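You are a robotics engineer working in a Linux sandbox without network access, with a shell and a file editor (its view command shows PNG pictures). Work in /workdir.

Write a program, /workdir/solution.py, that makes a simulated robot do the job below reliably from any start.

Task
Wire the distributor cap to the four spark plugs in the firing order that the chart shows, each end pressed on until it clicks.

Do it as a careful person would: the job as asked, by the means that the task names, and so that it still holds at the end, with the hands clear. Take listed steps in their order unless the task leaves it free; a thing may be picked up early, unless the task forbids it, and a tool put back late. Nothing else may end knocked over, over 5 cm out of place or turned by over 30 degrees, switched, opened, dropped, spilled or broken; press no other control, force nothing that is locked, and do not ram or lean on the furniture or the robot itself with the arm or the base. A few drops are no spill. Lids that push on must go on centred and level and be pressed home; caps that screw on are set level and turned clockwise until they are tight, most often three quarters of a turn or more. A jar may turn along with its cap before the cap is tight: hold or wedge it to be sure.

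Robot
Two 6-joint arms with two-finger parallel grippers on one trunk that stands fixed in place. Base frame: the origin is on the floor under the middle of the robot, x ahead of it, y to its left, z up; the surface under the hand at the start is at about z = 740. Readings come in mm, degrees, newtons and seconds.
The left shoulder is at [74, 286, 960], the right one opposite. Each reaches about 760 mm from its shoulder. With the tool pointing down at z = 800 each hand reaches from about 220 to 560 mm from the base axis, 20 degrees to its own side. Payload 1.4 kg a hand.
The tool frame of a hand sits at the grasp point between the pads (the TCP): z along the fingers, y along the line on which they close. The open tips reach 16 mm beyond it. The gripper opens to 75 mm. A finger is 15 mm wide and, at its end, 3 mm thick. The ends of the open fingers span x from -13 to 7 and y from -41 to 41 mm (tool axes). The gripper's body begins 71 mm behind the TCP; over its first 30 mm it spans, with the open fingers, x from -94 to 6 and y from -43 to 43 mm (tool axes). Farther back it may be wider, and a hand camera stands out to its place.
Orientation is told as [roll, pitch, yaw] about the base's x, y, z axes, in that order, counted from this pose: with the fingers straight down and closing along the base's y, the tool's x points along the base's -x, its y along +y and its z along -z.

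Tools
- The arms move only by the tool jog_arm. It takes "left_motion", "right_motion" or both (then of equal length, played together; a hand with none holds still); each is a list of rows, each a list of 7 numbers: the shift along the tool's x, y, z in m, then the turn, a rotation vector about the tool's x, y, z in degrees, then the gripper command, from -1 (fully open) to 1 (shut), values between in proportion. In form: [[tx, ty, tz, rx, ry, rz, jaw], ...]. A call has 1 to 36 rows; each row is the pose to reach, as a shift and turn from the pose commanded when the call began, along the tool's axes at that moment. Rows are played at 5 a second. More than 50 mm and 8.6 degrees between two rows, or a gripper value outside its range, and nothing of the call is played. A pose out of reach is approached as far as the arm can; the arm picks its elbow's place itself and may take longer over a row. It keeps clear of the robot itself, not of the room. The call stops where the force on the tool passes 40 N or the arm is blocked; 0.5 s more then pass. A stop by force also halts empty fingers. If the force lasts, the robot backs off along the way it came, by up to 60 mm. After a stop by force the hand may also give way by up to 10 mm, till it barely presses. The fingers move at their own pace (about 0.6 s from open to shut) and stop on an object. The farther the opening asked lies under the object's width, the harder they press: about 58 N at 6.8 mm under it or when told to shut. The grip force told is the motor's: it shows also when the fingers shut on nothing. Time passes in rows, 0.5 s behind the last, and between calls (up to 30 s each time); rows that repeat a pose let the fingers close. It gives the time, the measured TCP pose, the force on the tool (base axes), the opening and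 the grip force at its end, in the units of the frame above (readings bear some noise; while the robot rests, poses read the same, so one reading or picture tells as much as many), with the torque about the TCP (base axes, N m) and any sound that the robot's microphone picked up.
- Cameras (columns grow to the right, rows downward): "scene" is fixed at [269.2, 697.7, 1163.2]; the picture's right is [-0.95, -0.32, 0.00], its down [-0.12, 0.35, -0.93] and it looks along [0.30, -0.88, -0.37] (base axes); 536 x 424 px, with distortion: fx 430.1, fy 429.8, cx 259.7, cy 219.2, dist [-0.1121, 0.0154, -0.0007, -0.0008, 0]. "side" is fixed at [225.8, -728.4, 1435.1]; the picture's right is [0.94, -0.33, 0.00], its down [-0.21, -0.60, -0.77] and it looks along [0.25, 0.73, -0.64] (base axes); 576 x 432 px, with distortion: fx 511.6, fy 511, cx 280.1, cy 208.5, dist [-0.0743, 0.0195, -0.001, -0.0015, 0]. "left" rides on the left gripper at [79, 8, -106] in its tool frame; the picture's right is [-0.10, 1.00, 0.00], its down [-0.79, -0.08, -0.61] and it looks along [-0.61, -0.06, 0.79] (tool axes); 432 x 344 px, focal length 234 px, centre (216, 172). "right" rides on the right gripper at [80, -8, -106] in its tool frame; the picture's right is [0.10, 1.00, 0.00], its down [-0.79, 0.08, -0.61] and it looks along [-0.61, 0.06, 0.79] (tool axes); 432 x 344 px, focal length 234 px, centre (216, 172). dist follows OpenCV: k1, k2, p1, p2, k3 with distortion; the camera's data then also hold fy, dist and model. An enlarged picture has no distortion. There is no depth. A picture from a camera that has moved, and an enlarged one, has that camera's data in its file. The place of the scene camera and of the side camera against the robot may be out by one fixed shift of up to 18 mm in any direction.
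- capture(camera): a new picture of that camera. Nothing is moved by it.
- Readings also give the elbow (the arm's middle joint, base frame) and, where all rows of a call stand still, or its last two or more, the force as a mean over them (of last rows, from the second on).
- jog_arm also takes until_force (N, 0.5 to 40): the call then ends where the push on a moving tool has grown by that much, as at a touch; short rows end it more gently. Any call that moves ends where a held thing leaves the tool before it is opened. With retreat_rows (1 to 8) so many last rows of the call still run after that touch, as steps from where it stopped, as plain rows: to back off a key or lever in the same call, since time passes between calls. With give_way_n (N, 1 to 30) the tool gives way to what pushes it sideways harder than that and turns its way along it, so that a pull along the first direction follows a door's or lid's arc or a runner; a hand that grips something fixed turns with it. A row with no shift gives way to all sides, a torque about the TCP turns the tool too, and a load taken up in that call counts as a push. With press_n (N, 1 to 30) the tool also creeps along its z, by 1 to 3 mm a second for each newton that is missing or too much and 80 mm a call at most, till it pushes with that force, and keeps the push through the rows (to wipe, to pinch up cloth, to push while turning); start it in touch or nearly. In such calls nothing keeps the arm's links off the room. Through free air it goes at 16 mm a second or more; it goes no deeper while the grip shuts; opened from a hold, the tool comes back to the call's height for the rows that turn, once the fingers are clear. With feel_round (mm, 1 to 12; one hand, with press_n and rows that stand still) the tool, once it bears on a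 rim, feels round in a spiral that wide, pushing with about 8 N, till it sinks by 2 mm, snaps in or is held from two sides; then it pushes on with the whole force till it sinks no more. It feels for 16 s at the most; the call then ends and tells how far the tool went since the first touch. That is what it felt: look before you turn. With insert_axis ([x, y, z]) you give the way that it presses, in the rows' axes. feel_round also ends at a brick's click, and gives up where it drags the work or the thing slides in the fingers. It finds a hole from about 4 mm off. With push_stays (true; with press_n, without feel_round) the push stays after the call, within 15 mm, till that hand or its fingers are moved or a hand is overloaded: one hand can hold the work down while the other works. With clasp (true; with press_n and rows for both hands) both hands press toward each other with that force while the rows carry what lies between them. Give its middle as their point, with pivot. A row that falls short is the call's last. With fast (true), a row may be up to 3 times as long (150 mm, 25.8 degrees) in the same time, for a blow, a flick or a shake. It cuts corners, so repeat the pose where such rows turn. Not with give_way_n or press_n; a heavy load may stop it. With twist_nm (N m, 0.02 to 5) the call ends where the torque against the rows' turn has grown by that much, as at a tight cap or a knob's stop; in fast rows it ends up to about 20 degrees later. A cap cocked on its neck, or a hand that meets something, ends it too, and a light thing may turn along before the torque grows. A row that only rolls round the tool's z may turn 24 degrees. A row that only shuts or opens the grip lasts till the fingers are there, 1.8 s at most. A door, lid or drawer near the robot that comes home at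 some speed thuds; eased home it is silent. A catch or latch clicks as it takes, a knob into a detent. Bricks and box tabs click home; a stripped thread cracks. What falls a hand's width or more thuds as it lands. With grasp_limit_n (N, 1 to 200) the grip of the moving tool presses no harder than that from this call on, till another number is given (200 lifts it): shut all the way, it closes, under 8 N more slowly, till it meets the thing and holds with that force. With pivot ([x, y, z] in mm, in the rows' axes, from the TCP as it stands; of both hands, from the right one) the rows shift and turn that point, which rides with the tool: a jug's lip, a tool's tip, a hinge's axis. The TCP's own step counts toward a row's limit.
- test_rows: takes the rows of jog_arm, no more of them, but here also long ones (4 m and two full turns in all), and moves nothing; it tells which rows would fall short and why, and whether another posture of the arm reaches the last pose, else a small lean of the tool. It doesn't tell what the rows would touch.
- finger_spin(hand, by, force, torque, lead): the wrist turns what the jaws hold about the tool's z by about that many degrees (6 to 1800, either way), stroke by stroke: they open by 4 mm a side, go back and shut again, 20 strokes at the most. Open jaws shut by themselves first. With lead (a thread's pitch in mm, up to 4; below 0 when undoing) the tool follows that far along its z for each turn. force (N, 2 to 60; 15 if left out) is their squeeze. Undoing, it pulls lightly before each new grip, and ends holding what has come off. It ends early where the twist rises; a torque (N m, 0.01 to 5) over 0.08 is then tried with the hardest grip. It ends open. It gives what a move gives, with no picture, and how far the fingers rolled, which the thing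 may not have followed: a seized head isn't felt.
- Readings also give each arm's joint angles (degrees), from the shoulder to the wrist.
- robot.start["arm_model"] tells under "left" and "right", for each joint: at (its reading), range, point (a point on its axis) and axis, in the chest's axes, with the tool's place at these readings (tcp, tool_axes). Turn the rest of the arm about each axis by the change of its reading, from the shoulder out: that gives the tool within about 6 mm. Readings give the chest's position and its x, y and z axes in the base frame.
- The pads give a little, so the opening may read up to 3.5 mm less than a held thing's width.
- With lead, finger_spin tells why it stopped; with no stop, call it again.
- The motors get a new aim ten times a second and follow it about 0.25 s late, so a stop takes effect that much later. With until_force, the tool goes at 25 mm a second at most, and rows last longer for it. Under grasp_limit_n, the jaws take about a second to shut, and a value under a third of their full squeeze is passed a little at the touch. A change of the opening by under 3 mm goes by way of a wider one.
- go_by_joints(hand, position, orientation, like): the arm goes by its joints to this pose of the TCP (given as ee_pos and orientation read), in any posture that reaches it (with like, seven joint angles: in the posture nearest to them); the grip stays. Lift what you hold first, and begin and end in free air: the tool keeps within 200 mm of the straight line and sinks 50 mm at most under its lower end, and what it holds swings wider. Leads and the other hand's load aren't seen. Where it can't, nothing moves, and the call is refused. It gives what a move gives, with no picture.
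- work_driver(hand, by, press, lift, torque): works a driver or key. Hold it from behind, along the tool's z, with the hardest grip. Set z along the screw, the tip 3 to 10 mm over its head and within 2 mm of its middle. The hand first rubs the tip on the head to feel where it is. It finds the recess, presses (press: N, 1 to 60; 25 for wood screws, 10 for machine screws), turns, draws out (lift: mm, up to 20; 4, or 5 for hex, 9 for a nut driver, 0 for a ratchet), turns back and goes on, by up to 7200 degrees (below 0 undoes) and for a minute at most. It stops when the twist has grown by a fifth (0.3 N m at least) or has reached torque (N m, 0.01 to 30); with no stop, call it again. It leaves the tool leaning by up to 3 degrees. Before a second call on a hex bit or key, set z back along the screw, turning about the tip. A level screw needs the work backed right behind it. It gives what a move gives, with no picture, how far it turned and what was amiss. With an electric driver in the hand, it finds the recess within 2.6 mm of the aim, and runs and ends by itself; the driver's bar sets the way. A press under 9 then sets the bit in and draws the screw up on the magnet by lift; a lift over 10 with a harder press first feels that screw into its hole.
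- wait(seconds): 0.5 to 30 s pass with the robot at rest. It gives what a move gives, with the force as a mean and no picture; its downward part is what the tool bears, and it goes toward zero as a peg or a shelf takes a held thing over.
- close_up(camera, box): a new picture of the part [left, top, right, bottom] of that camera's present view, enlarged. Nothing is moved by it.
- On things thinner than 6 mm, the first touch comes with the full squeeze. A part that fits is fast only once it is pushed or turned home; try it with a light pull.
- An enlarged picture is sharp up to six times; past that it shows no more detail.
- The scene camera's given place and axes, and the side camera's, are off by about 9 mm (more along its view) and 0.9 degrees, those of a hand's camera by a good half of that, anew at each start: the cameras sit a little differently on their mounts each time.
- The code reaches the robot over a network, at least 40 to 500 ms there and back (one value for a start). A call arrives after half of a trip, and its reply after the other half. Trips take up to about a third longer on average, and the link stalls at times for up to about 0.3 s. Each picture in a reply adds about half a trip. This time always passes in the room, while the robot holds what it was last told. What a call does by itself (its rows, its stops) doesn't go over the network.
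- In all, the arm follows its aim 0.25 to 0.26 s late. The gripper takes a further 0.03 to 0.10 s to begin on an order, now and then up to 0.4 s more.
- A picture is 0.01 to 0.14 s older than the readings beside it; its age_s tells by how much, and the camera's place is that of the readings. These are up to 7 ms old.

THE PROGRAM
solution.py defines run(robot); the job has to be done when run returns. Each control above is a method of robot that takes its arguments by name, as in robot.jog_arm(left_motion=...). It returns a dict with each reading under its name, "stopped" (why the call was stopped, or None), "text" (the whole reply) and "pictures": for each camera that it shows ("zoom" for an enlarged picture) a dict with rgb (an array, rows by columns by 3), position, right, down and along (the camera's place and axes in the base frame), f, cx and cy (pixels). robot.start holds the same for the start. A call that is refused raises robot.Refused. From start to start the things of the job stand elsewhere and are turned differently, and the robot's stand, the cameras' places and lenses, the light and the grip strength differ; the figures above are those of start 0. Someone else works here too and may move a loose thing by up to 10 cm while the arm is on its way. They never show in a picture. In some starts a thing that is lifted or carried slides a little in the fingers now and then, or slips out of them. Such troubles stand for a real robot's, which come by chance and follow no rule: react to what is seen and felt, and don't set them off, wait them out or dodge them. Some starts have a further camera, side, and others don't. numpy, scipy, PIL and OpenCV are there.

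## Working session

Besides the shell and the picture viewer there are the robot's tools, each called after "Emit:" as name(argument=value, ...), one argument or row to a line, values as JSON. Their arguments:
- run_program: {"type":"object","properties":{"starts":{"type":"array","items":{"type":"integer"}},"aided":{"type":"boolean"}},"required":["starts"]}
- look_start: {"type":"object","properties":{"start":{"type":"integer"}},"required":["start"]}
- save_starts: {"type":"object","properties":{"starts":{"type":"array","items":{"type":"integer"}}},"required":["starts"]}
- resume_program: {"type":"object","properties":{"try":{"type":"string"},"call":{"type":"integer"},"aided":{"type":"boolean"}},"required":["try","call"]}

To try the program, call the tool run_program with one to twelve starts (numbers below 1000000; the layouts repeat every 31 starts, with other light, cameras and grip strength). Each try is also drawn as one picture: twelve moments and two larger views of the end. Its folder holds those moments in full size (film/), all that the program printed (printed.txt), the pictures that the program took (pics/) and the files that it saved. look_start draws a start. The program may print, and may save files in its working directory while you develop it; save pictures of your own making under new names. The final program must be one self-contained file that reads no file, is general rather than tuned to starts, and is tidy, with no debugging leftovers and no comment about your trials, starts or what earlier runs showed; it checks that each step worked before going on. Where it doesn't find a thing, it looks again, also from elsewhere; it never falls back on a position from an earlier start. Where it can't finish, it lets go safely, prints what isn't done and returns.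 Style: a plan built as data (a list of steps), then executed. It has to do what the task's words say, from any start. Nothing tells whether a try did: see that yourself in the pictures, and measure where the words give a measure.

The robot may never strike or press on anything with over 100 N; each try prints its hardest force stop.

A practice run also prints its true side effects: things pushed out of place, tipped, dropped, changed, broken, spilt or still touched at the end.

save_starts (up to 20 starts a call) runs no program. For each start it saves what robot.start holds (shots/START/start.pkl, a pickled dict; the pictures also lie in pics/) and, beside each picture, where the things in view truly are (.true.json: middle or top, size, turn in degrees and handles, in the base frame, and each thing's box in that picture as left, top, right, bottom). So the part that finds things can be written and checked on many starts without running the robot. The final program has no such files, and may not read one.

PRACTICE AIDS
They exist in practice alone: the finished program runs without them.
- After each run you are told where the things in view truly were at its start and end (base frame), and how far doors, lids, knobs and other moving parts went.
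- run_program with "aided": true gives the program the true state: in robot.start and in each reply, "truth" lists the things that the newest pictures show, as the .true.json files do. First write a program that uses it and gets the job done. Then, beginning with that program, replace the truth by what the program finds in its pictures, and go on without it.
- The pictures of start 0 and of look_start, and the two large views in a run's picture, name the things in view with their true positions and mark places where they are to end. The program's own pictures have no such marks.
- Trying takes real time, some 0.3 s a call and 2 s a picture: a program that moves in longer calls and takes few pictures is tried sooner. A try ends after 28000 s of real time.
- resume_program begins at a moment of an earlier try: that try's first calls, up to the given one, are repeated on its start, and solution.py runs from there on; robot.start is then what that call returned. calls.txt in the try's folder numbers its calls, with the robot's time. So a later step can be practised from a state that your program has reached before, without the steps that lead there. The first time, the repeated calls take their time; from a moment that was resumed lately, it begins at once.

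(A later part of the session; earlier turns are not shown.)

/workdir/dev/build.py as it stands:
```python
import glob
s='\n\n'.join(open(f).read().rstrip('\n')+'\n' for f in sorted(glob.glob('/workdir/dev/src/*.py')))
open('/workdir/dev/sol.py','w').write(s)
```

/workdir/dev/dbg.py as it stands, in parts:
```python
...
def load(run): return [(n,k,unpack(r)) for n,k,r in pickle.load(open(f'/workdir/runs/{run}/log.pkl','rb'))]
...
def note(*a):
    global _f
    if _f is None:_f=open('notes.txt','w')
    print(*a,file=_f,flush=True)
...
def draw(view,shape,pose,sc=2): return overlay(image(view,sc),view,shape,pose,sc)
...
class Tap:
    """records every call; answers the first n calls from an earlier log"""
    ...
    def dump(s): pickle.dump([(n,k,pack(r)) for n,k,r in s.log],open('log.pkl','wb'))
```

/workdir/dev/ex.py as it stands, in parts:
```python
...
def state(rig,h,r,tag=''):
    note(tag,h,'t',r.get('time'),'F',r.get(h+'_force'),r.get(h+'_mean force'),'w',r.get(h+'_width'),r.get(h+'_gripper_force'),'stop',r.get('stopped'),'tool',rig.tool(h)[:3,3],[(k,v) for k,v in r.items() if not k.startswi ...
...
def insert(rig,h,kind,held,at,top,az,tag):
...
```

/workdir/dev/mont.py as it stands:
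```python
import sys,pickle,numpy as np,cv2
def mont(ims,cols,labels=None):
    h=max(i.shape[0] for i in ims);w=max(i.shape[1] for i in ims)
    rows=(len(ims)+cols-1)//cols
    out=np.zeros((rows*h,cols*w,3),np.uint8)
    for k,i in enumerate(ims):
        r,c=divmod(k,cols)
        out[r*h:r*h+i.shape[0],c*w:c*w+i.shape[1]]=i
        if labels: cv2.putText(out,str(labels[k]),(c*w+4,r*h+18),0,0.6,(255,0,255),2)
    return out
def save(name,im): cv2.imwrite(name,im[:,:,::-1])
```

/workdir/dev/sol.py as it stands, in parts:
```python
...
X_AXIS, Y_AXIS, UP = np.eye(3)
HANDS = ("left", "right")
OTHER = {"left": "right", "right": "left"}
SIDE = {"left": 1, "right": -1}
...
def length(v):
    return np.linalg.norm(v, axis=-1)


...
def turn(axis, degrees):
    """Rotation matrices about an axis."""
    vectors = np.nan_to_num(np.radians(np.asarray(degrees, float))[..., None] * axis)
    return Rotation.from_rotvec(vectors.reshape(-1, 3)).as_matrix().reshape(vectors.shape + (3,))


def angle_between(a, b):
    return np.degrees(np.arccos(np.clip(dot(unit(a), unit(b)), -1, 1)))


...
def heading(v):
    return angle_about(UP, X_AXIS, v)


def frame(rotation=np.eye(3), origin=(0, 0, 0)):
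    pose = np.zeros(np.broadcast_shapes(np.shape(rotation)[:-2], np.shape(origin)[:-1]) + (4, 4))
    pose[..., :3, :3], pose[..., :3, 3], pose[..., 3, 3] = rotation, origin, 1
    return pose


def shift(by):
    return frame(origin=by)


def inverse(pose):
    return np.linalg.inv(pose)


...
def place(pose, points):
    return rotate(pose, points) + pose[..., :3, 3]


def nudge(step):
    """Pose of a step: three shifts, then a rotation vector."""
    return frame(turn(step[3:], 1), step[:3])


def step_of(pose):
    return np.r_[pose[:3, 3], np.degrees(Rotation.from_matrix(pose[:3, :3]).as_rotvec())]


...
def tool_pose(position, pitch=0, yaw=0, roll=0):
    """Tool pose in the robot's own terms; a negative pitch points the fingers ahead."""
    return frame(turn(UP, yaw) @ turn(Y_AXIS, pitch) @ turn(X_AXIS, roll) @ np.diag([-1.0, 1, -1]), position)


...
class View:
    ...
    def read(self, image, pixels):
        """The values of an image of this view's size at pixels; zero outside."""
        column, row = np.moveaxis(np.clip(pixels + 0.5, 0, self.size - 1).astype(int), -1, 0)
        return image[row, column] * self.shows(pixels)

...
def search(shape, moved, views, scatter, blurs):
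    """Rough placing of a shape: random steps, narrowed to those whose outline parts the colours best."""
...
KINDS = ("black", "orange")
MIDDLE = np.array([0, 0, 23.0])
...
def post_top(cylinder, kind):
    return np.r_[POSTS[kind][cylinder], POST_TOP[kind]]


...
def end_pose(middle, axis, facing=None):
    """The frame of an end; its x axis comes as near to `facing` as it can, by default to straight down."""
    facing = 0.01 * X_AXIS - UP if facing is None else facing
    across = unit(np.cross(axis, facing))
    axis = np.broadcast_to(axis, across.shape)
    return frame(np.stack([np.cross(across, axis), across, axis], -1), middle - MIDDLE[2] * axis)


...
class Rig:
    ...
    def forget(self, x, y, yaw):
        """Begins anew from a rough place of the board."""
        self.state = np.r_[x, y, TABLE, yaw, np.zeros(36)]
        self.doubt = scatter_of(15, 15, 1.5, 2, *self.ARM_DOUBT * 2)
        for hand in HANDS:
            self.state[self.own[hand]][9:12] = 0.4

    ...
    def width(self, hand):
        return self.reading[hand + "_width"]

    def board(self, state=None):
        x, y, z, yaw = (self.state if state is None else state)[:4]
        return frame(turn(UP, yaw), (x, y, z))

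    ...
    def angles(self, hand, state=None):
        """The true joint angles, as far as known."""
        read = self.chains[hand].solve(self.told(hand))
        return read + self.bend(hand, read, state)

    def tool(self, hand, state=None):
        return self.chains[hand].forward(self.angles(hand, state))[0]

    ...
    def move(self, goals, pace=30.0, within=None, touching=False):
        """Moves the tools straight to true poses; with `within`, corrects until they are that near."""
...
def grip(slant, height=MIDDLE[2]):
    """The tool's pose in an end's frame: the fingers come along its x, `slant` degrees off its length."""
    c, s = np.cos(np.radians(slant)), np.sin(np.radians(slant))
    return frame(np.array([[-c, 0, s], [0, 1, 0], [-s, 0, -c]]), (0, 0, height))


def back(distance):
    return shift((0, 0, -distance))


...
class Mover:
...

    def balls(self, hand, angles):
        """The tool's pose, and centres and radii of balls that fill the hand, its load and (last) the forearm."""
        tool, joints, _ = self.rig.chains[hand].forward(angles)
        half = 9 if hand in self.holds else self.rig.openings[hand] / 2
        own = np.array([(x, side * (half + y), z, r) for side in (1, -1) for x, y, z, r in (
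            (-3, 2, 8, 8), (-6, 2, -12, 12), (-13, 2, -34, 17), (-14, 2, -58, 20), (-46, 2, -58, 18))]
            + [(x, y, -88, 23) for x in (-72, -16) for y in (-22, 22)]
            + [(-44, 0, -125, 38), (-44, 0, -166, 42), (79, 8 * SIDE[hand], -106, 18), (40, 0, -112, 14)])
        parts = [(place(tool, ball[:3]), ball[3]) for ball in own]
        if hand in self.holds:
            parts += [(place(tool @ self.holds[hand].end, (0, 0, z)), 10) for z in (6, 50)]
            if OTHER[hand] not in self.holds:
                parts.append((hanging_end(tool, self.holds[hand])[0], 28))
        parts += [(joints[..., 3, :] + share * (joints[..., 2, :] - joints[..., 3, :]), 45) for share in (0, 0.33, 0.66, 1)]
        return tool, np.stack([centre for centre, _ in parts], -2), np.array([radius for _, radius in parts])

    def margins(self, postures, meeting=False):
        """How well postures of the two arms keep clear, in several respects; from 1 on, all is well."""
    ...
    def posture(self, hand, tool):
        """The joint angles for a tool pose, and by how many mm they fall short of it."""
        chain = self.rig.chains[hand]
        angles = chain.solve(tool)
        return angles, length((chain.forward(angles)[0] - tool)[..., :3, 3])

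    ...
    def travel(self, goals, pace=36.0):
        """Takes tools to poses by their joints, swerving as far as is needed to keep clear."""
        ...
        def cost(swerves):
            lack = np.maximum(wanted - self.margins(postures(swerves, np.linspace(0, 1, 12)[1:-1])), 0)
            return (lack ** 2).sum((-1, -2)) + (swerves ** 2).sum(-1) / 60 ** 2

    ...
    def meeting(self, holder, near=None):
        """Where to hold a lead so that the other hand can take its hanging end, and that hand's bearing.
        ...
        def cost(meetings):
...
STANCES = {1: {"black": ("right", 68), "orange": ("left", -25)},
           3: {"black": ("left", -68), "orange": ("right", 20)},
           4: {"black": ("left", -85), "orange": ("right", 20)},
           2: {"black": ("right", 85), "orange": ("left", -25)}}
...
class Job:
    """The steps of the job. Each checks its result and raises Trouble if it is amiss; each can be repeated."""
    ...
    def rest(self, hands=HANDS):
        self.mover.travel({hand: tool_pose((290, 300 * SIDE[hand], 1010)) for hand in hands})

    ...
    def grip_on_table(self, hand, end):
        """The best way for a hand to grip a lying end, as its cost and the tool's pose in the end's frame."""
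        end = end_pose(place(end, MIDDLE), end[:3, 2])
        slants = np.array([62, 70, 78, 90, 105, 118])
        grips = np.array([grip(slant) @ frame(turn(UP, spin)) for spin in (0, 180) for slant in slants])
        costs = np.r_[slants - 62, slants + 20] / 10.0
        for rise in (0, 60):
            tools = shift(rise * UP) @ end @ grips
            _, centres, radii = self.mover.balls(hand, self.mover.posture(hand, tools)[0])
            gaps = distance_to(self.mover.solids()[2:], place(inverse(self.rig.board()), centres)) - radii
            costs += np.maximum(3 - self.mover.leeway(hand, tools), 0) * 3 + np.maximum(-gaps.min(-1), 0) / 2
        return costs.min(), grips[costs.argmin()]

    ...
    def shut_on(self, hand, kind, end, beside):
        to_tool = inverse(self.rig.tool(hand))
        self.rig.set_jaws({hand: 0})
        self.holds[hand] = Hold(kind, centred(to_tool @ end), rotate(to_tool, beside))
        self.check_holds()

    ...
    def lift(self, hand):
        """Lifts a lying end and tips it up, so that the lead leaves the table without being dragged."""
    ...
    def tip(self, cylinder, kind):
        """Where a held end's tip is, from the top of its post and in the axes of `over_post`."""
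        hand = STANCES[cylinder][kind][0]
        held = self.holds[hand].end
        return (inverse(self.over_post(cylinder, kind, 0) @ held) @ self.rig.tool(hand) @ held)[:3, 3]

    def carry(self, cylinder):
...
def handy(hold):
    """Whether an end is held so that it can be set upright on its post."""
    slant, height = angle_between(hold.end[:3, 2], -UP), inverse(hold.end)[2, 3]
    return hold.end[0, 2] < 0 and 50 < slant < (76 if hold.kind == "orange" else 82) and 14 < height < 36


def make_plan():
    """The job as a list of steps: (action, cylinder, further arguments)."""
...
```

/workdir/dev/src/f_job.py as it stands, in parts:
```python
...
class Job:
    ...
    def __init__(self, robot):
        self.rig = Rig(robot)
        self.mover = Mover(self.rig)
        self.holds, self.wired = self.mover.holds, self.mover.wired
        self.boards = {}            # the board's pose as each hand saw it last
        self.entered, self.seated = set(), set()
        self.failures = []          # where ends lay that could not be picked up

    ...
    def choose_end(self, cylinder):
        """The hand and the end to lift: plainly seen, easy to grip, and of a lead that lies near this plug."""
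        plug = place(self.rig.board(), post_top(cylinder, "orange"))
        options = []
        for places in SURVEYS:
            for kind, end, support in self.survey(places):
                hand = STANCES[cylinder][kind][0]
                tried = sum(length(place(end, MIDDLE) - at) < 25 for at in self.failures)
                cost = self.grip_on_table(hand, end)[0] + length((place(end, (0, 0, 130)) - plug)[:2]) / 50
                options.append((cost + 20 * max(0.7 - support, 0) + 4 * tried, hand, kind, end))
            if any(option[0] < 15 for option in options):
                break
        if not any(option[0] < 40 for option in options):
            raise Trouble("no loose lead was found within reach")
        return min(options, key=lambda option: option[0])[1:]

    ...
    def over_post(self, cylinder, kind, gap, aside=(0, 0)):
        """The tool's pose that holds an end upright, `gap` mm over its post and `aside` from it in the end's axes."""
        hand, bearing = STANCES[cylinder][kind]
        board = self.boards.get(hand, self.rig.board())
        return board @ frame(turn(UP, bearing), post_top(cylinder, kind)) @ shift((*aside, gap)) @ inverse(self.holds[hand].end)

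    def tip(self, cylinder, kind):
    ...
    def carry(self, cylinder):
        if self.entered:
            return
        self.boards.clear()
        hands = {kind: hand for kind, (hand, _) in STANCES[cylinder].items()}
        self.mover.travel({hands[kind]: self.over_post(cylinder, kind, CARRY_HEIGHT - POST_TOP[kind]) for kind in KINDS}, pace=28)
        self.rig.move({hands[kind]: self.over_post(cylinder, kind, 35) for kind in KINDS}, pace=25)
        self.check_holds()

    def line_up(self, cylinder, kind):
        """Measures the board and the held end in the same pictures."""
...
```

```bash
cd /workdir; python3 - <<'E'
s=open('/workdir/dev/src/e_plan.py').read()
s=s.replace('''    def balls(self, hand, angles):''','''    def balls(self, hand, angles, opening=None):''')
s=s.replace("half = 9 if hand in self.holds else self.rig.openings[hand] / 2","half = 9 if hand in self.holds else (opening or self.rig.openings[hand]) / 2")
open('/workdir/dev/src/e_plan.py','w').write(s)
s=open('/workdir/dev/src/f_job.py').read()
s=s.replace("self.mover.posture(hand, tools)[0])","self.mover.posture(hand, tools)[0], 45)")
open('/workdir/dev/src/f_job.py','w').write(s)
E
cat > dev/harness.py <<'E'
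import sys;sys.path.insert(0,'/workdir/dev')
from dbg import *
import traceback,os,shutil
SRC=open('/workdir/dev/sol.py').read()
G={'rob':None,'rig':None,'quiet':False,'n':0}
def n(): return len(G['rob'].log)-1
def live(): return len(G['rob'].log)>=len(G['rob'].old)-G.get('back',0)
def say(*a): note(f'[{n()}]',*a)
def pic(tag,im):
    if live(): G['n']+=1;cv2.imwrite(f'd{n():03d}_{G["n"]:03d}_{tag}.jpg',im[:,:,::-1],[1,88])
def wrap(obj,name):
    def deco(f):
        old=getattr(obj,name)
        setattr(obj,name,lambda *a,**k:f(old,*a,**k))
    return deco
last={}
@wrap(sol,'fit')
def _(old,*a,**k):
    r=old(*a,**k);last['fit']=r;return r
@wrap(sol,'minimise')
def _(old,cost,mean,*a,**k):
    t=time.process_time();r=old(cost,mean,*a,**k);say('  minimise',r[0].round(),'cost',round(float(cost(np.array(mean,float)[None])[0]),2),'->',round(float(r[1]),2),f'{time.process_time()-t:.1f}s');return r
def truth(kind=None):
    for _,_,r in G['rob'].log[::-1]:
        if 'truth' in r: return r['truth']
    return []
@wrap(sol,'locate')
def _(old,shape,views,guess,scatter,*a,**k):
    E,su=old(shape,views,guess,scatter,*a,**k)
    who=sys._getframe(2).f_code.co_name
    if who=='<listcomp>':who=sys._getframe(3).f_code.co_name
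    if who!='lying_ends':
        say('  locate',who,round(su,2),'step',last['fit'][0],'at',place(E,MIDDLE),'axis',E[:3,2].round(2).tolist())
        if live():pic(who,draw(views[-1],shape,E,1))
    return E,su
@wrap(Rig,'sight')
def _(old,rig,hand,views,shape,*a,**k):
    r=old(rig,hand,views,shape,*a,**k);say('  sight',hand,type(shape).__name__,r is not None,round(last['fit'][2],2),last['fit'][0])
    if live() and isinstance(shape,Shape):pic('board',draw(views[-1],shape,r if r is not None else rig.board(),1))
    return r
@wrap(Rig,'call')
def _(old,rig,name,**k):
    G['rig']=rig;r=old(rig,name,**k)
    if r.get('stopped') or r.get('heard'):say('  !!',r.get('stopped'),'| heard',r.get('heard'),'| w',r.get('left_width'),r.get('right_width'))
    return r
def true_off(cyl,kind):
    rig=G['rig'];p=place(rig.board(),post_top(cyl,kind))
    T=[t for t in truth() if t['name'].startswith(kind)]
    if not T:return None
    t=min(T,key=lambda t:length(np.array(t['centre'])-p-10*UP));return t['centre'],t['tilt']
@wrap(Job,'line_up')
def _(old,job,cyl,kind,*a,**k):
    r=old(job,cyl,kind,*a,**k);h=STANCES[cyl][kind][0];H=job.holds[h].end
    say('  held',place(H,MIDDLE),'slant',round(angle_between(H[:3,2],-UP)),'tip',job.tip(cyl,kind),'true',true_off(cyl,kind));return r
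@wrap(Job,'tip')
def _(old,job,cyl,kind):
    r=old(job,cyl,kind)
    if sys._getframe(2).f_code.co_name!='_':say('  tip',r)
    return r
@wrap(Job,'choose_end')
def _(old,job,cyl):
    r=old(job,cyl);say('  chose',r[0],r[1],place(inverse(job.rig.board())@r[2],MIDDLE),'heading',round(heading(r[2][:3,2])),'cost',round(job.grip_on_table(r[0],r[2])[0],1));return r
@wrap(Job,'lying_ends')
def _(old,job,view,kind):
    r=old(job,view,kind);say('  ends',kind,[(place(inverse(job.rig.board())@e,MIDDLE).round().tolist(),round(float(s),2)) for e,s in r]);return r
@wrap(sol,'room_beside')
def _(old,view,end):
    r=old(view,end);say('  room',np.array(r));return r
@wrap(Job,'shut_on')
def _(old,job,hand,kind,end,*a):
    say('  shut',hand,kind,'middle in tool',place(inverse(job.rig.tool(hand))@end,MIDDLE))
    try: return old(job,hand,kind,end,*a)
    finally: say('  width',job.rig.width(hand))
def step_wrap(name):
    @wrap(Job,name)
    def _(old,job,*a):
        say('==',name,a,'t',job.rig.reading['time'])
        try: r=old(job,*a)
        except Trouble as e:
            say('TROUBLE',name,a,e)
            raise
        if name=='find_the_board':say('  board',job.rig.state[:4])
        if name in G.get('snap',()) and live() and G['rob']._r is not None:
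            P=G['rob']._r.start['pictures'];c='side' if 'side' in P else 'scene'
            pic('after_'+name,G['rob']._r.capture(camera=c)['pictures'][c]['rgb'])
        return r
for s in {p[0] for p in make_plan()}|{'recover'}:step_wrap(s)
def main(robot,run=None,upto=0,snap=()):
    rob=G['rob']=Tap(robot,run,upto);G['snap']=snap
    open('sol_used.txt','w').write(SRC)
    try: sol.run(rob)
    except StopIteration: pass
    except Exception: note(traceback.format_exc());print(traceback.format_exc()[-900:])
    finally:
        say('END t',G['rig'].reading['time']);rob.dump()
E
cat > solution.py <<'E'
import sys; sys.path.insert(0,'/workdir/dev')
import harness
def run(robot): harness.main(robot,snap=('pick_up','share','carry','let_go'))
E
python3 dev/build.py; cat > dev/fake.py <<'E'
# dry run on a fake robot that moves exactly and shows the start pictures
import sys;sys.path.insert(0,'/workdir/dev')
from dbg import *
d=pickle.load(open('/workdir/shots/0/start.pkl','rb'))
class R:
    Refused=KeyError;start=d
    def __init__(s):s.r=dict(d)
    def jog_arm(s,**k):
        r=dict(s.r)
        for h in HANDS:
            if h+'_motion' in k:
                rows=np.array(k[h+'_motion']);assert len(rows)<=36
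                P=[np.eye(4)]+[nudge(x[:6]*([1000]*3+[1]*3)) for x in rows]
                st=np.array([step_of(inverse(a)@b) for a,b in zip(P,P[1:])]);assert length(st[:,:3]).max()<50 and length(st[:,3:]).max()<8.6,st
                ro,pi,ya=r[h+'_orientation'];T=tool_pose(r[h+'_ee_pos'],pi,ya,ro)@P[-1]
                r[h+'_ee_pos']=T[:3,3].tolist();r[h+'_orientation']=Rotation.from_matrix(T[:3,:3]@np.diag([-1.,1,-1])).as_euler('xyz',degrees=True).tolist()
                r[h+'_width']=max(16,(1-rows[-1,6])*37.5)
        print('   rows',len(rows),[(np.round(r[h+'_ee_pos']).tolist(),np.round(r[h+'_orientation']).tolist()) for h in HANDS])
        r['stopped']=None;s.r=r;return r
om=sol.minimise
def mm(cost,mean,*a,**k):
    t=time.time();r=om(cost,mean,*a,**k);print('  min',r[0].round(),round(r[1],2),round(time.time()-t,1));return r
sol.minimise=mm
for wired,cyl,h,kind in (([],1,'left','orange'),([],1,'right','black'),([1],3,'right','orange'),([1,3],4,'left','black'),([1,3,4],2,'right','black'),([1,3,4],2,'left','orange')):
  for bx,by in ((554,-61),(445,-180)):
    print(wired,h,kind,bx,by)
    job=Job(R());rig=job.rig;rig.forget(bx,by,0);job.rest();job.wired+=wired
    end=end_pose(np.array([bx-250,by+SIDE[h]*220,749.]),turn(UP,10)@X_AXIS);c,g=job.grip_on_table(h,end);print('grip',c)
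    job.mover.travel({h:shift(110*UP)@end@g});rig.move({h:end@g});job.shut_on(h,kind,end,np.cross(end[:3,2],UP)*(41 if kind=='black' else -41));job.lift(h)
    o=OTHER[h];rig.openings[o]=55
    m,H,T=job.mover.meeting(h);print(job.mover.margins({h:job.mover.posture(h,H)[0],o:job.mover.posture(o,T)[0]},True))
    job.mover.travel({h:H,o:T@back(110)});rig.move({o:T});job.shut_on(o,[k for k in KINDS if k!=kind][0],T@inverse(grip(64,21)),np.zeros(3));print([handy(x) for x in job.holds.values()])
    job.carry(cyl);print(job.mover.margins({x:rig.angles(x) for x in HANDS}))
E
export OMP_NUM_THREADS=1; python3 dev/fake.py 2>&1 | grep -v "^   rows" | cut -c1-200
```

```text
[] left orange 554 -61
grip 0.0
  min [-196.  249.  281.   39.  -72.   51.] 0.04 0.3
[ 1.7  6.1 12.3  4.8  3.8  9.9  1.2]
[np.True_, np.True_]
[ 4.2  1.2  8.2  4.   1.5 20.1  4.8  4.1]
[] left orange 445 -180
grip 0.0
  min [-194.  278.  280.   39.  -58.   66.] 0.04 0.3
[2.6 7.4 4.6 3.4 3.4 5.6 1.2]
[np.True_, np.True_]
[ 5.   1.2  0.9  2.9  1.5 12.8  4.8  4.1]
[] right black 554 -61
grip 0.0
  min [-195.   10.  280.   38.   85.  -38.] 0.05 0.3
[ 1.7  4.2 12.7  3.3  4.6  7.5  1.2]
[np.True_, np.True_]
  min [ 1.  1. -1.  1.  2. -1. -3. -0.  1. -0.  0. -1.] 0.0 0.5
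[ 4.   1.2  7.9  4.2  1.5 20.2  4.9  4. ]
[] right black 445 -180
grip 0.0
  min [-192.   24.  287.   38.   67.  -57.] 0.04 0.3
[2.  4.3 5.7 4.2 4.1 4.2 1.2]
[np.True_, np.True_]
  min [ 0. -3.  2.  1.  0.  1. -2.  2.  2.  1.  1.  1.] 0.01 0.5
[ 4.9  1.2  0.7  3.1  1.5 12.9  4.9  4. ]
[1] right orange 554 -61
grip 0.0
  min [-195.   -9.  280.   38.   61.  -37.] 0.06 0.3
[ 2.5  1.2 10.9  3.7  1.2  5.7  1.7]
  min [ 2. -0.  5.  5.  2.  0.  1. -1.  0.  2.  0.  1.] 0.02 0.5
[np.True_, np.True_]
  min [ -1. -10.  -3.  -3.  -2.   0.  -4.  -5.  -1.   0.   3.   2.] 0.05 0.6
[ 5.2 -1.9 20.1  3.2 -0.9  7.9  3.8  5.4]
[1] right orange 445 -180
grip 0.0
  min [-192.   48.  287.   38.   60.  -72.] 0.09 0.3
[2.3 1.2 5.1 3.  1.2 2.8 2.1]
  min [  5. -15. -12.  -2.  -3.  -3.  -6.  -2.  -4.  -5.   3.  -0.] 0.15 0.5
[np.True_, np.True_]
  min [ -8. -11.  -1.   4.  -1.  -2.  -2.  -0.  -6.   1.   4.  -1.] 0.07 0.6
[ 6.7 -1.9 12.8  0.1 -0.9  0.6  3.8  5.4]
[1, 3] left black 554 -61
grip 0.0
  min [-196.  250.  280.   38.  -47.   42.] 0.04 0.3
[2.5 3.  9.5 6.4 1.2 7.4 1.6]
[np.True_, np.True_]
  min [-2. -2.  2. -0.  2. -1.  4. -7. -3.  1. -0. -1.] 0.03 0.6
[ 1.4 -0.6 25.7  2.4  0.8  7.6  6.2  2.3]
[1, 3] left black 445 -180
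grip 0.0
  min [-194.  306.  280.   38.  -38.   62.] 0.05 0.3
[2.6 5.1 3.4 3.9 1.7 3.3 1.7]
  min [  0.   1.   2.   1.   1.  -0.  -2. -10.  -9.  -0.   0.  -0.] 0.05 0.6
[np.True_, np.True_]
  min [-3.  0. -0.  1.  4. -2.  2. -6. -3.  1. -1.  1.] 0.02 0.6
[ 4.  -0.6 18.4 -0.2  0.8  0.4  6.2  2.3]
[1, 3, 4] right black 554 -61
grip 0.0
  min [-196.  103.  285.   37.   81.  -43.] 0.11 0.3
[ 1.3  1.3 12.7  2.5  1.2  8.3  1.2]
  min [  9. -10. -12.  -7.  -1.  -3.   2.   1.   0.  -3.   3.   1.] 0.12 0.6
[np.True_, np.True_]
  min [-3. -6.  2.  1.  1.  1. -3. -5.  2. -6.  5. -0.] 0.04 0.6
[ 5.  -1.2  7.9  2.5 -1.7 25.7  5.5  3.3]
[1, 3, 4] right black 445 -180
grip 0.0
  min [-197.  114.  301.   38.   68.  -56.] 0.07 0.3
[2.2 1.3 6.1 2.6 1.3 3.7 1.2]
  min [  7.  -8. -11.  -9.  -5.  -3.   2.  -2.  -2.   2.   2.  -0.] 0.12 0.6
[np.True_, np.True_]
  min [-3. -3. -4. -2.  5.  2. -4. -4.  1. -3.  5.  1.] 0.04 0.6
[ 4.7 -1.2  0.7  2.6 -1.7 18.4  5.5  3.3]
[1, 3, 4] left orange 554 -61
grip 0.0
  min [-197.  269.  280.   39.  -75.   48.] 0.05 0.3
[ 1.4  4.4 12.4  4.9  1.6  9.2  1.2]
  min [-2.  4. -0. -2.  0. -2.  8. -2. 10.  7. -0.  5.] 0.07 0.6
[np.True_, np.True_]
  min [  1. -10.  -6.  -5.  -1.   4.  -8.  -9.  -9.   2.   9.   6.] 0.14 0.6
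[ 5.2 -1.2  8.2  2.8 -1.6 25.6  5.4  3.4]
[1, 3, 4] left orange 445 -180
grip 0.0
  min [-195.  310.  281.   39.  -65.   59.] 0.05 0.3
[2.3 6.5 5.2 3.6 1.4 4.2 1.2]
  min [ -1.  -1.   1.   0.  -1.  -0.  -1. -10. -10.  -2.   0.   2.] 0.06 0.6
[np.True_, np.True_]
  min [  3.  -6. -10.  -7.  -2.  -0.  -1.  -9.   1.   1.   5.   2.] 0.09 0.6
[ 4.8 -1.2  0.9  2.4 -1.6 18.3  5.4  3.4]
```

```bash
cd /workdir; python3 - <<'E'
s=open('/workdir/dev/src/f_job.py').read()
s=s.replace('''        hand, bearing = STANCES[cylinder][kind]
        board = self.boards.get(hand, self.rig.board())
        return board @ frame(turn(UP, bearing), post_top(cylinder, kind)) @ shift((*aside, gap)) @ inverse(self.holds[hand].end)
''','''        hand = STANCES[cylinder][kind][0]
        post = self.boards.get(hand, self.rig.board()) @ frame(turn(UP, self.bearings[kind]), post_top(cylinder, kind))
        return post @ shift((*aside, gap)) @ inverse(self.holds[hand].end)
''')
s=s.replace('''        hands = {kind: hand for kind, (hand, _) in STANCES[cylinder].items()}
''','''        hands = {kind: hand for kind, (hand, _) in STANCES[cylinder].items()}
        for kind, (hand, usual) in STANCES[cylinder].items():
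            self.bearings[kind] = bearings = usual + np.arange(-40, 41, 4)
            leeway = np.min([self.mover.leeway(hand, self.over_post(cylinder, kind, gap)) for gap in (-20, 40, 150)], 0)
            self.bearings[kind] = bearings[np.argmax(np.minimum(leeway, 10) - np.abs(bearings - usual) / 8)]
''')
s=s.replace('''        self.entered, self.seated = set(), set()
''','''        self.bearings = {}
        self.entered, self.seated = set(), set()
''')
open('/workdir/dev/src/f_job.py','w').write(s)
E
python3 dev/build.py; sed -i 's/job.carry(cyl);print(/job.carry(cyl);print(job.bearings,/' dev/fake.py;  python3 dev/fake.py 2>&1 | grep  "black.:" | cut -c1-200
```

```text
{'black': np.int64(68), 'orange': np.int64(-25)} [ 4.2  1.2  8.2  4.   1.5 20.1  4.8  4.1]
{'black': np.int64(68), 'orange': np.int64(-25)} [ 5.   1.2  0.9  2.9  1.5 12.8  4.8  4.1]
{'black': np.int64(68), 'orange': np.int64(-25)} [ 4.   1.2  7.9  4.2  1.5 20.2  4.9  4. ]
{'black': np.int64(68), 'orange': np.int64(-25)} [ 4.9  1.2  0.7  3.1  1.5 12.9  4.9  4. ]
{'black': np.int64(-68), 'orange': np.int64(20)} [ 5.2 -1.9 20.1  3.2 -0.9  7.9  3.8  5.4]
{'black': np.int64(-68), 'orange': np.int64(-20)} [ 6.7 -1.9 12.8  1.6 -0.9  0.6  3.   5.4]
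{'black': np.int64(-69), 'orange': np.int64(20)} [ 3.9 -1.2 23.4  2.4  0.8  7.6  6.3  2.3]
{'black': np.int64(-85), 'orange': np.int64(56)} [ 4.  -0.6 18.4  1.9  0.8  3.7  6.2  2.3]
{'black': np.int64(77), 'orange': np.int64(-25)} [ 5.  -1.2  7.9  3.4 -1.8 24.5  5.5  3.3]
{'black': np.int64(81), 'orange': np.int64(-25)} [ 4.7 -1.2  0.7  2.6 -1.7 17.8  5.5  3.3]
{'black': np.int64(77), 'orange': np.int64(-25)} [ 5.2 -1.2  8.2  3.2 -1.7 24.4  5.4  3.4]
{'black': np.int64(81), 'orange': np.int64(-25)} [ 4.8 -1.2  0.9  2.4 -1.7 17.8  5.4  3.4]
```

Emit:
run_program(
  starts=[0,21],
  aided=true,
)

```text
start 0: the program ran to its end; ended at 135 s after 125 calls; force stops 0; side effects: ig lead b is still touched; picture: runs/016_start0/film.png
truly, at the start (base frame, mm): ignition lead middle [409.0, 230.0, 745.0]; black lead end middle [307.0, 215.0, 748.0], turned -68.0 degrees; orange lead end middle [325.0, 170.0, 749.0], turned -68.0 degrees; ignition lead middle [391.0, 90.0, 745.0]; black lead end middle [289.0, 99.0, 748.0], turned -83.0 degrees; orange lead end middle [295.0, 51.0, 749.0], turned -83.0 degrees; ignition lead middle [431.0, -266.0, 745.0]; black lead end middle [348.0, -205.0, 748.0], turned -113.0 degrees; orange lead end middle [330.0, -249.0, 749.0], turned -113.0 degrees; ignition lead middle [594.0, -353.0, 745.0]; black lead end middle [491.0, -350.0, 748.0], turned -78.0 degrees; orange lead end middle [502.0, -397.0, 749.0], turned -78.0 degrees
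truly, at the end (base frame, mm): ignition lead middle [409.0, 230.0, 745.0]; black lead end middle [307.0, 215.0, 748.0], turned -68.0 degrees; orange lead end middle [325.0, 170.0, 749.0], turned -68.0 degrees; ignition lead middle [460.0, -33.0, 943.0]; black lead end middle [528.0, -87.0, 883.0], turned -160.0 degrees; orange lead end middle [418.0, 13.0, 824.0], turned -118.0 degrees; ignition lead middle [396.0, 1.0, 1064.0]; black lead end middle [366.0, -15.0, 955.0], turned -63.0 degrees; orange lead end middle [353.0, -81.0, 1021.0], turned -48.0 degrees; ignition lead middle [594.0, -353.0, 745.0]; black lead end middle [491.0, -350.0, 748.0], turned -78.0 degrees; orange lead end middle [502.0, -397.0, 749.0], turned -78.0 degrees
share [3]: the black end is not seen well from close by
share [3]: the left hand does not hold the black end
share [3]: the black end is not seen well from close by
share [3]: the hanging black end was not seen
share [3]: the hanging black end was not seen

start 21: the program ran to its end; ended at 95 s after 80 calls; force stops 0; side effects: ig lead a is still touched; ig lead b is still touched; picture: runs/016_start21/film.png
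truly, at the start (base frame, mm): ignition lead middle [349.0, 42.0, 748.0]; black lead end middle [259.0, 81.0, 749.0], turned -108.0 degrees; orange lead end middle [244.0, 35.0, 749.0], turned -108.0 degrees; ignition lead middle [452.0, 24.0, 745.0]; black lead end middle [354.0, 57.0, 749.0], turned -95.0 degrees; orange lead end middle [351.0, 9.0, 749.0], turned -95.0 degrees; ignition lead middle [541.0, -366.0, 745.0]; black lead end middle [443.0, -335.0, 748.0], turned -94.0 degrees; orange lead end middle [440.0, -382.0, 749.0], turned -95.0 degrees; ignition lead middle [402.0, -403.0, 745.0]; black lead end middle [298.0, -382.0, 748.0], turned -68.0 degrees; orange lead end middle [317.0, -426.0, 749.0], turned -67.0 degrees
truly, at the end (base frame, mm): ignition lead middle [424.0, -130.0, 943.0]; black lead end middle [479.0, -188.0, 882.0], turned -164.0 degrees; orange lead end middle [369.0, -87.0, 827.0], turned -114.0 degrees; ignition lead middle [452.0, 24.0, 745.0]; black lead end middle [354.0, 56.0, 749.0], turned -94.0 degrees; orange lead end middle [351.0, 6.0, 749.0], turned -94.0 degrees; ignition lead middle [541.0, -366.0, 745.0]; black lead end middle [443.0, -335.0, 748.0], turned -94.0 degrees; orange lead end middle [440.0, -382.0, 749.0], turned -95.0 degrees; ignition lead middle [402.0, -403.0, 745.0]; black lead end middle [298.0, -382.0, 748.0], turned -68.0 degrees; orange lead end middle [317.0, -426.0, 749.0], turned -67.0 degrees; firing order chart middle [751.0, -230.0, 873.0], turned -87.0 degrees
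share [1]: the hanging black end was not seen
press [1, 'orange']: jog_arm was refused: row 1 steps farther than a row can; nothing moved
press [1, 'orange']: jog_arm was refused: row 1 steps farther than a row can; nothing moved
press [1, 'orange']: jog_arm was refused: row 1 steps farther than a row can; nothing moved
press [1, 'orange']: jog_arm was refused: row 1 steps farther than a row can; nothing moved
```

```bash
cd /workdir; grep -v "ends \|minimise" runs/016_start0/notes.txt | cut -c1-190 | sed -n '9,200p'
```

```text
[18]   sight left Shape True 0.76 [-4.1  3.3  1.  -0.3  0.8  0.1]
[19]   board [547.2 -68.9 739.   -0.2]
[19] == pick_up (1,) t 22.3
[22]   chose left orange [-258.4  119.5   10.4] heading 8 cost 0.0
[24]   room [22.5 25. ]
[28]   locate look_closely 0.96 step [ 2.3 -0.5 -1.   0.3  0.1  0. ] at [288.2  46.9 744.7] axis [0.99, 0.11, 0.01]
[31]   shut left orange middle in tool [-2.7  1.2  7.6]
[32]   width 16.6
[34] == share (1,) t 38.4
[36]   locate take_hanging_end 0.5 step [0.1 0.6 3.4 1.9 3.3 0. ] at [399.5 115.7 955.8] axis [0.27, -0.24, 0.93]
[39]   locate look_closely 0.48 step [-3.6  3.2  4.8  0.3  1.6 -0. ] at [399.9 119.  961.7] axis [0.29, -0.26, 0.92]
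[42]   locate look_closely 0.58 step [-2.8  8.5 -1.8  3.7  0.  -0. ] at [402.2 127.8 961.4] axis [0.25, -0.31, 0.92]
[43]   shut right black middle in tool [-2.   1.1 -1.6]
[44]   width 15.4
[44] == carry (1,) t 49.8
[46] == enter (1, 'black') t 55.3
[49]   sight right Shape True 0.69 [-1.5 -3.6 -0.   0.9 -0.6  0.6]
[49]   locate line_up 0.51 step [ 3.7 -0.1 -4.2  0.   1.8 -0. ] at [526.3 -87.8 906.8] axis [-0.01, 0.02, 1.0]
[49]   held [ 0.1 -0.1  3.6] slant 66 tip [ 1.1  1.2 15.8] true ([529.0, -81.0, 911.0], 2)
[52]   sight right Shape True 0.74 [-3.  -0.8 -0.6  0.3 -0.3  0.2]
[52]   locate line_up 0.56 step [ 2.3  0.1  0.2  0.2 -0.1  0. ] at [527.5 -84.4 897. ] axis [0.0, 0.0, 1.0]
[52]   held [-1.1  0.   5.6] slant 65 tip [4.6 2.2 5.8] true ([530.0, -79.0, 901.0], 1)
[53]   tip [ 1.2  1.1 -1.6]
[56]   sight right Shape True 0.75 [-1.4 -0.1 -0.7  0.1 -0.3  0.1]
[56]   locate line_up 0.69 step [ 3.4  0.3  0.3 -0.4  0.5  0. ] at [527.4 -84.5 891.9] axis [-0.0, -0.0, 1.0]
[56]   held [-2.7  0.3  8.6] slant 66 tip [4.5 1.3 0.3] true ([529.0, -83.0, 896.0], 0)
[57]   tip [-0.4  0.1 -4.6]
[57] == enter (1, 'orange') t 65.9
[60]   sight left Shape True 0.51 [-0.4  0.7 -0.8 -0.   0.5 -0.2]
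[60]   locate line_up 0.57 step [ 0.5 -0.1  0.6  0.5 -0.8  0. ] at [414.6  11.3 853.5] axis [-0.01, -0.01, 1.0]
[60]   held [-3.5 -0.1  7.8] slant 70 tip [ 1.9 -1.3 12.1] true ([419.0, 11.0, 856.0], 1)
[63]   sight left Shape True 0.51 [-1.3  0.7 -1.   0.1  0.6 -0. ]
[63]   locate line_up 0.59 step [ 0.2 -0.1 -0.   0.1 -1.6  0. ] at [414.4  12.9 845.7] axis [-0.03, 0.01, 1.0]
[63]   held [-3.5 -0.2  8. ] slant 68 tip [2.3 0.4 4.3] true ([418.0, 13.0, 848.0], 1)
[64]   tip [-2.6 -0.1 -9.4]
[64] == press (1, 'black') t 72.5
[64]   tip [-0.4  0.3 -4.6]
[65]   !! None | heard snap | w 16.5 15.4
[65] == press (1, 'orange') t 75.1
[65]   tip [-2.6 -0.2 -9.5]
[66]   !! None | heard snap | w 16.5 15.4
[66] == let_go (1,) t 77.7
[69] == pick_up (3,) t 82.6
[72]   chose right orange [-222.1 -184.8   11.1] heading -22 cost 0.0
[74]   room [22.5 25. ]
[78]   locate look_closely 0.95 step [ 0.3  0.1 -0.1  0.4 -2.3  0. ] at [ 327.3 -245.7  747.8] axis [0.92, -0.4, 0.02]
[80]   shut right orange middle in tool [-4.   0.9  6.1]
[81]   width 16.5
[83] == share (3,) t 99.7
[85]   locate take_hanging_end 0.81 step [ 3.3 -0.7  0.1  5.2 -3.3  0. ] at [334.8 -16.2 957.8] axis [0.51, -0.08, 0.86]
[88]   locate look_closely 0.43 step [ 6.1  0.1  3.7 -0.4  3.1  0. ] at [341.9 -16.3 957.8] axis [0.56, -0.07, 0.83]
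[91]   locate look_closely 0.12 step [ 9.  11.1 10.1 -4.4  0.8 -0. ] at [355.3  -5.7 962. ] axis [0.57, 0.01, 0.82]
[91] TROUBLE share (3,) the black end is not seen well from close by
[91] == recover () t 109.1
[92] == pick_up (3,) t 110.4
[92] == share (3,) t 110.4
[94]   locate take_hanging_end 0.69 step [ 0.3 -2.6 -1.4 -4.3  1.4 -0. ] at [327.2   9.3 952.7] axis [0.5, -0.01, 0.87]
[94]   locate take_hanging_end 0.38 step [-0.1 -2.3  0.4 -0.8  0.7  0. ] at [455.2 -35.6 898.9] axis [-0.33, 0.26, 0.91]
[97]   locate look_closely 0.41 step [ 2.3 -1.8  7.3  2.3 -0.1 -0. ] at [332.6   7.  958. ] axis [0.49, -0.06, 0.87]
[100]   locate look_closely 0.46 step [ 0.3 -2.5  4.2 -2.7 -0.4  0. ] at [334.5   4.3 961.6] axis [0.49, -0.01, 0.87]
[102]   shut left black middle in tool [-0.6  0.7 -1.2]
[103]   width 33.3
[103] TROUBLE share (3,) the left hand does not hold the black end
[103] == recover () t 121.3
[105] == pick_up (3,) t 123.9
[105] == share (3,) t 123.9
[107]   locate take_hanging_end 0.54 step [ 1.4  0.5  0.4  4.  -5.7 -0. ] at [326.5  31.1 948. ] axis [0.49, -0.04, 0.87]
[110]   locate look_closely 0.34 step [-3.3 -3.8 14.4 -2.2  1.2 -0. ] at [330.7  26.6 961.9] axis [0.51, -0.0, 0.86]
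[110] TROUBLE share (3,) the black end is not seen well from close by
[110] == recover () t 128.8
[111] == pick_up (3,) t 130.1
[111] == share (3,) t 130.1
[113]   locate take_hanging_end 0.34 step [-0.   0.4  0.   3.9 -1.6  0. ] at [319.5  40.  955.5] axis [0.35, -0.21, 0.91]
[113] TROUBLE share (3,) the hanging black end was not seen
[113] == recover () t 131.9
[114] == pick_up (3,) t 133.5
[114] == share (3,) t 133.5
[116]   locate take_hanging_end 0.27 step [-0.7  0.5  2.6  2.1 -1.5 -0. ] at [319.5  38.6 953.8] axis [0.36, -0.18, 0.91]
[116] TROUBLE share (3,) the hanging black end was not seen
[116] END t 134.9
```

```bash
cd /workdir; cat > dev/dm.py <<'E'
import sys,glob,os,re;sys.path.insert(0,'/workdir/dev')
from mont import *
# dm.py RUN cols scale regex [a-b]
run=sorted(glob.glob(f'/workdir/runs/{sys.argv[1]}'))[-1];cols=int(sys.argv[2]);sc=float(sys.argv[3])
fs=[f for f in sorted(glob.glob(run+'/d*.jpg')) if re.search(sys.argv[4],os.path.basename(f))]
if len(sys.argv)>5:
    sel=set()
    for a in sys.argv[5:]:
        x,_,y=a.partition('-');sel|=set(range(int(x),int(y or x)+1))
    fs=[f for f in fs if int(os.path.basename(f)[1:4]) in sel]
ims=[cv2.imread(f)[:,:,::-1] for f in fs]
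ims=[cv2.resize(i,(int(432*sc),int(i.shape[0]*432*sc/i.shape[1])),interpolation=cv2.INTER_AREA if 432*sc<=i.shape[1] else cv2.INTER_CUBIC) for i in ims]
save('/workdir/view/a.png',mont(ims,cols,[os.path.basename(f)[1:4]+os.path.basename(f)[8:-4][:9] for f in fs]))
E
python3 dev/dm.py 016_start0 4 0.9 'take|closely' 36-42 85-116
```

```text
(no output)
```

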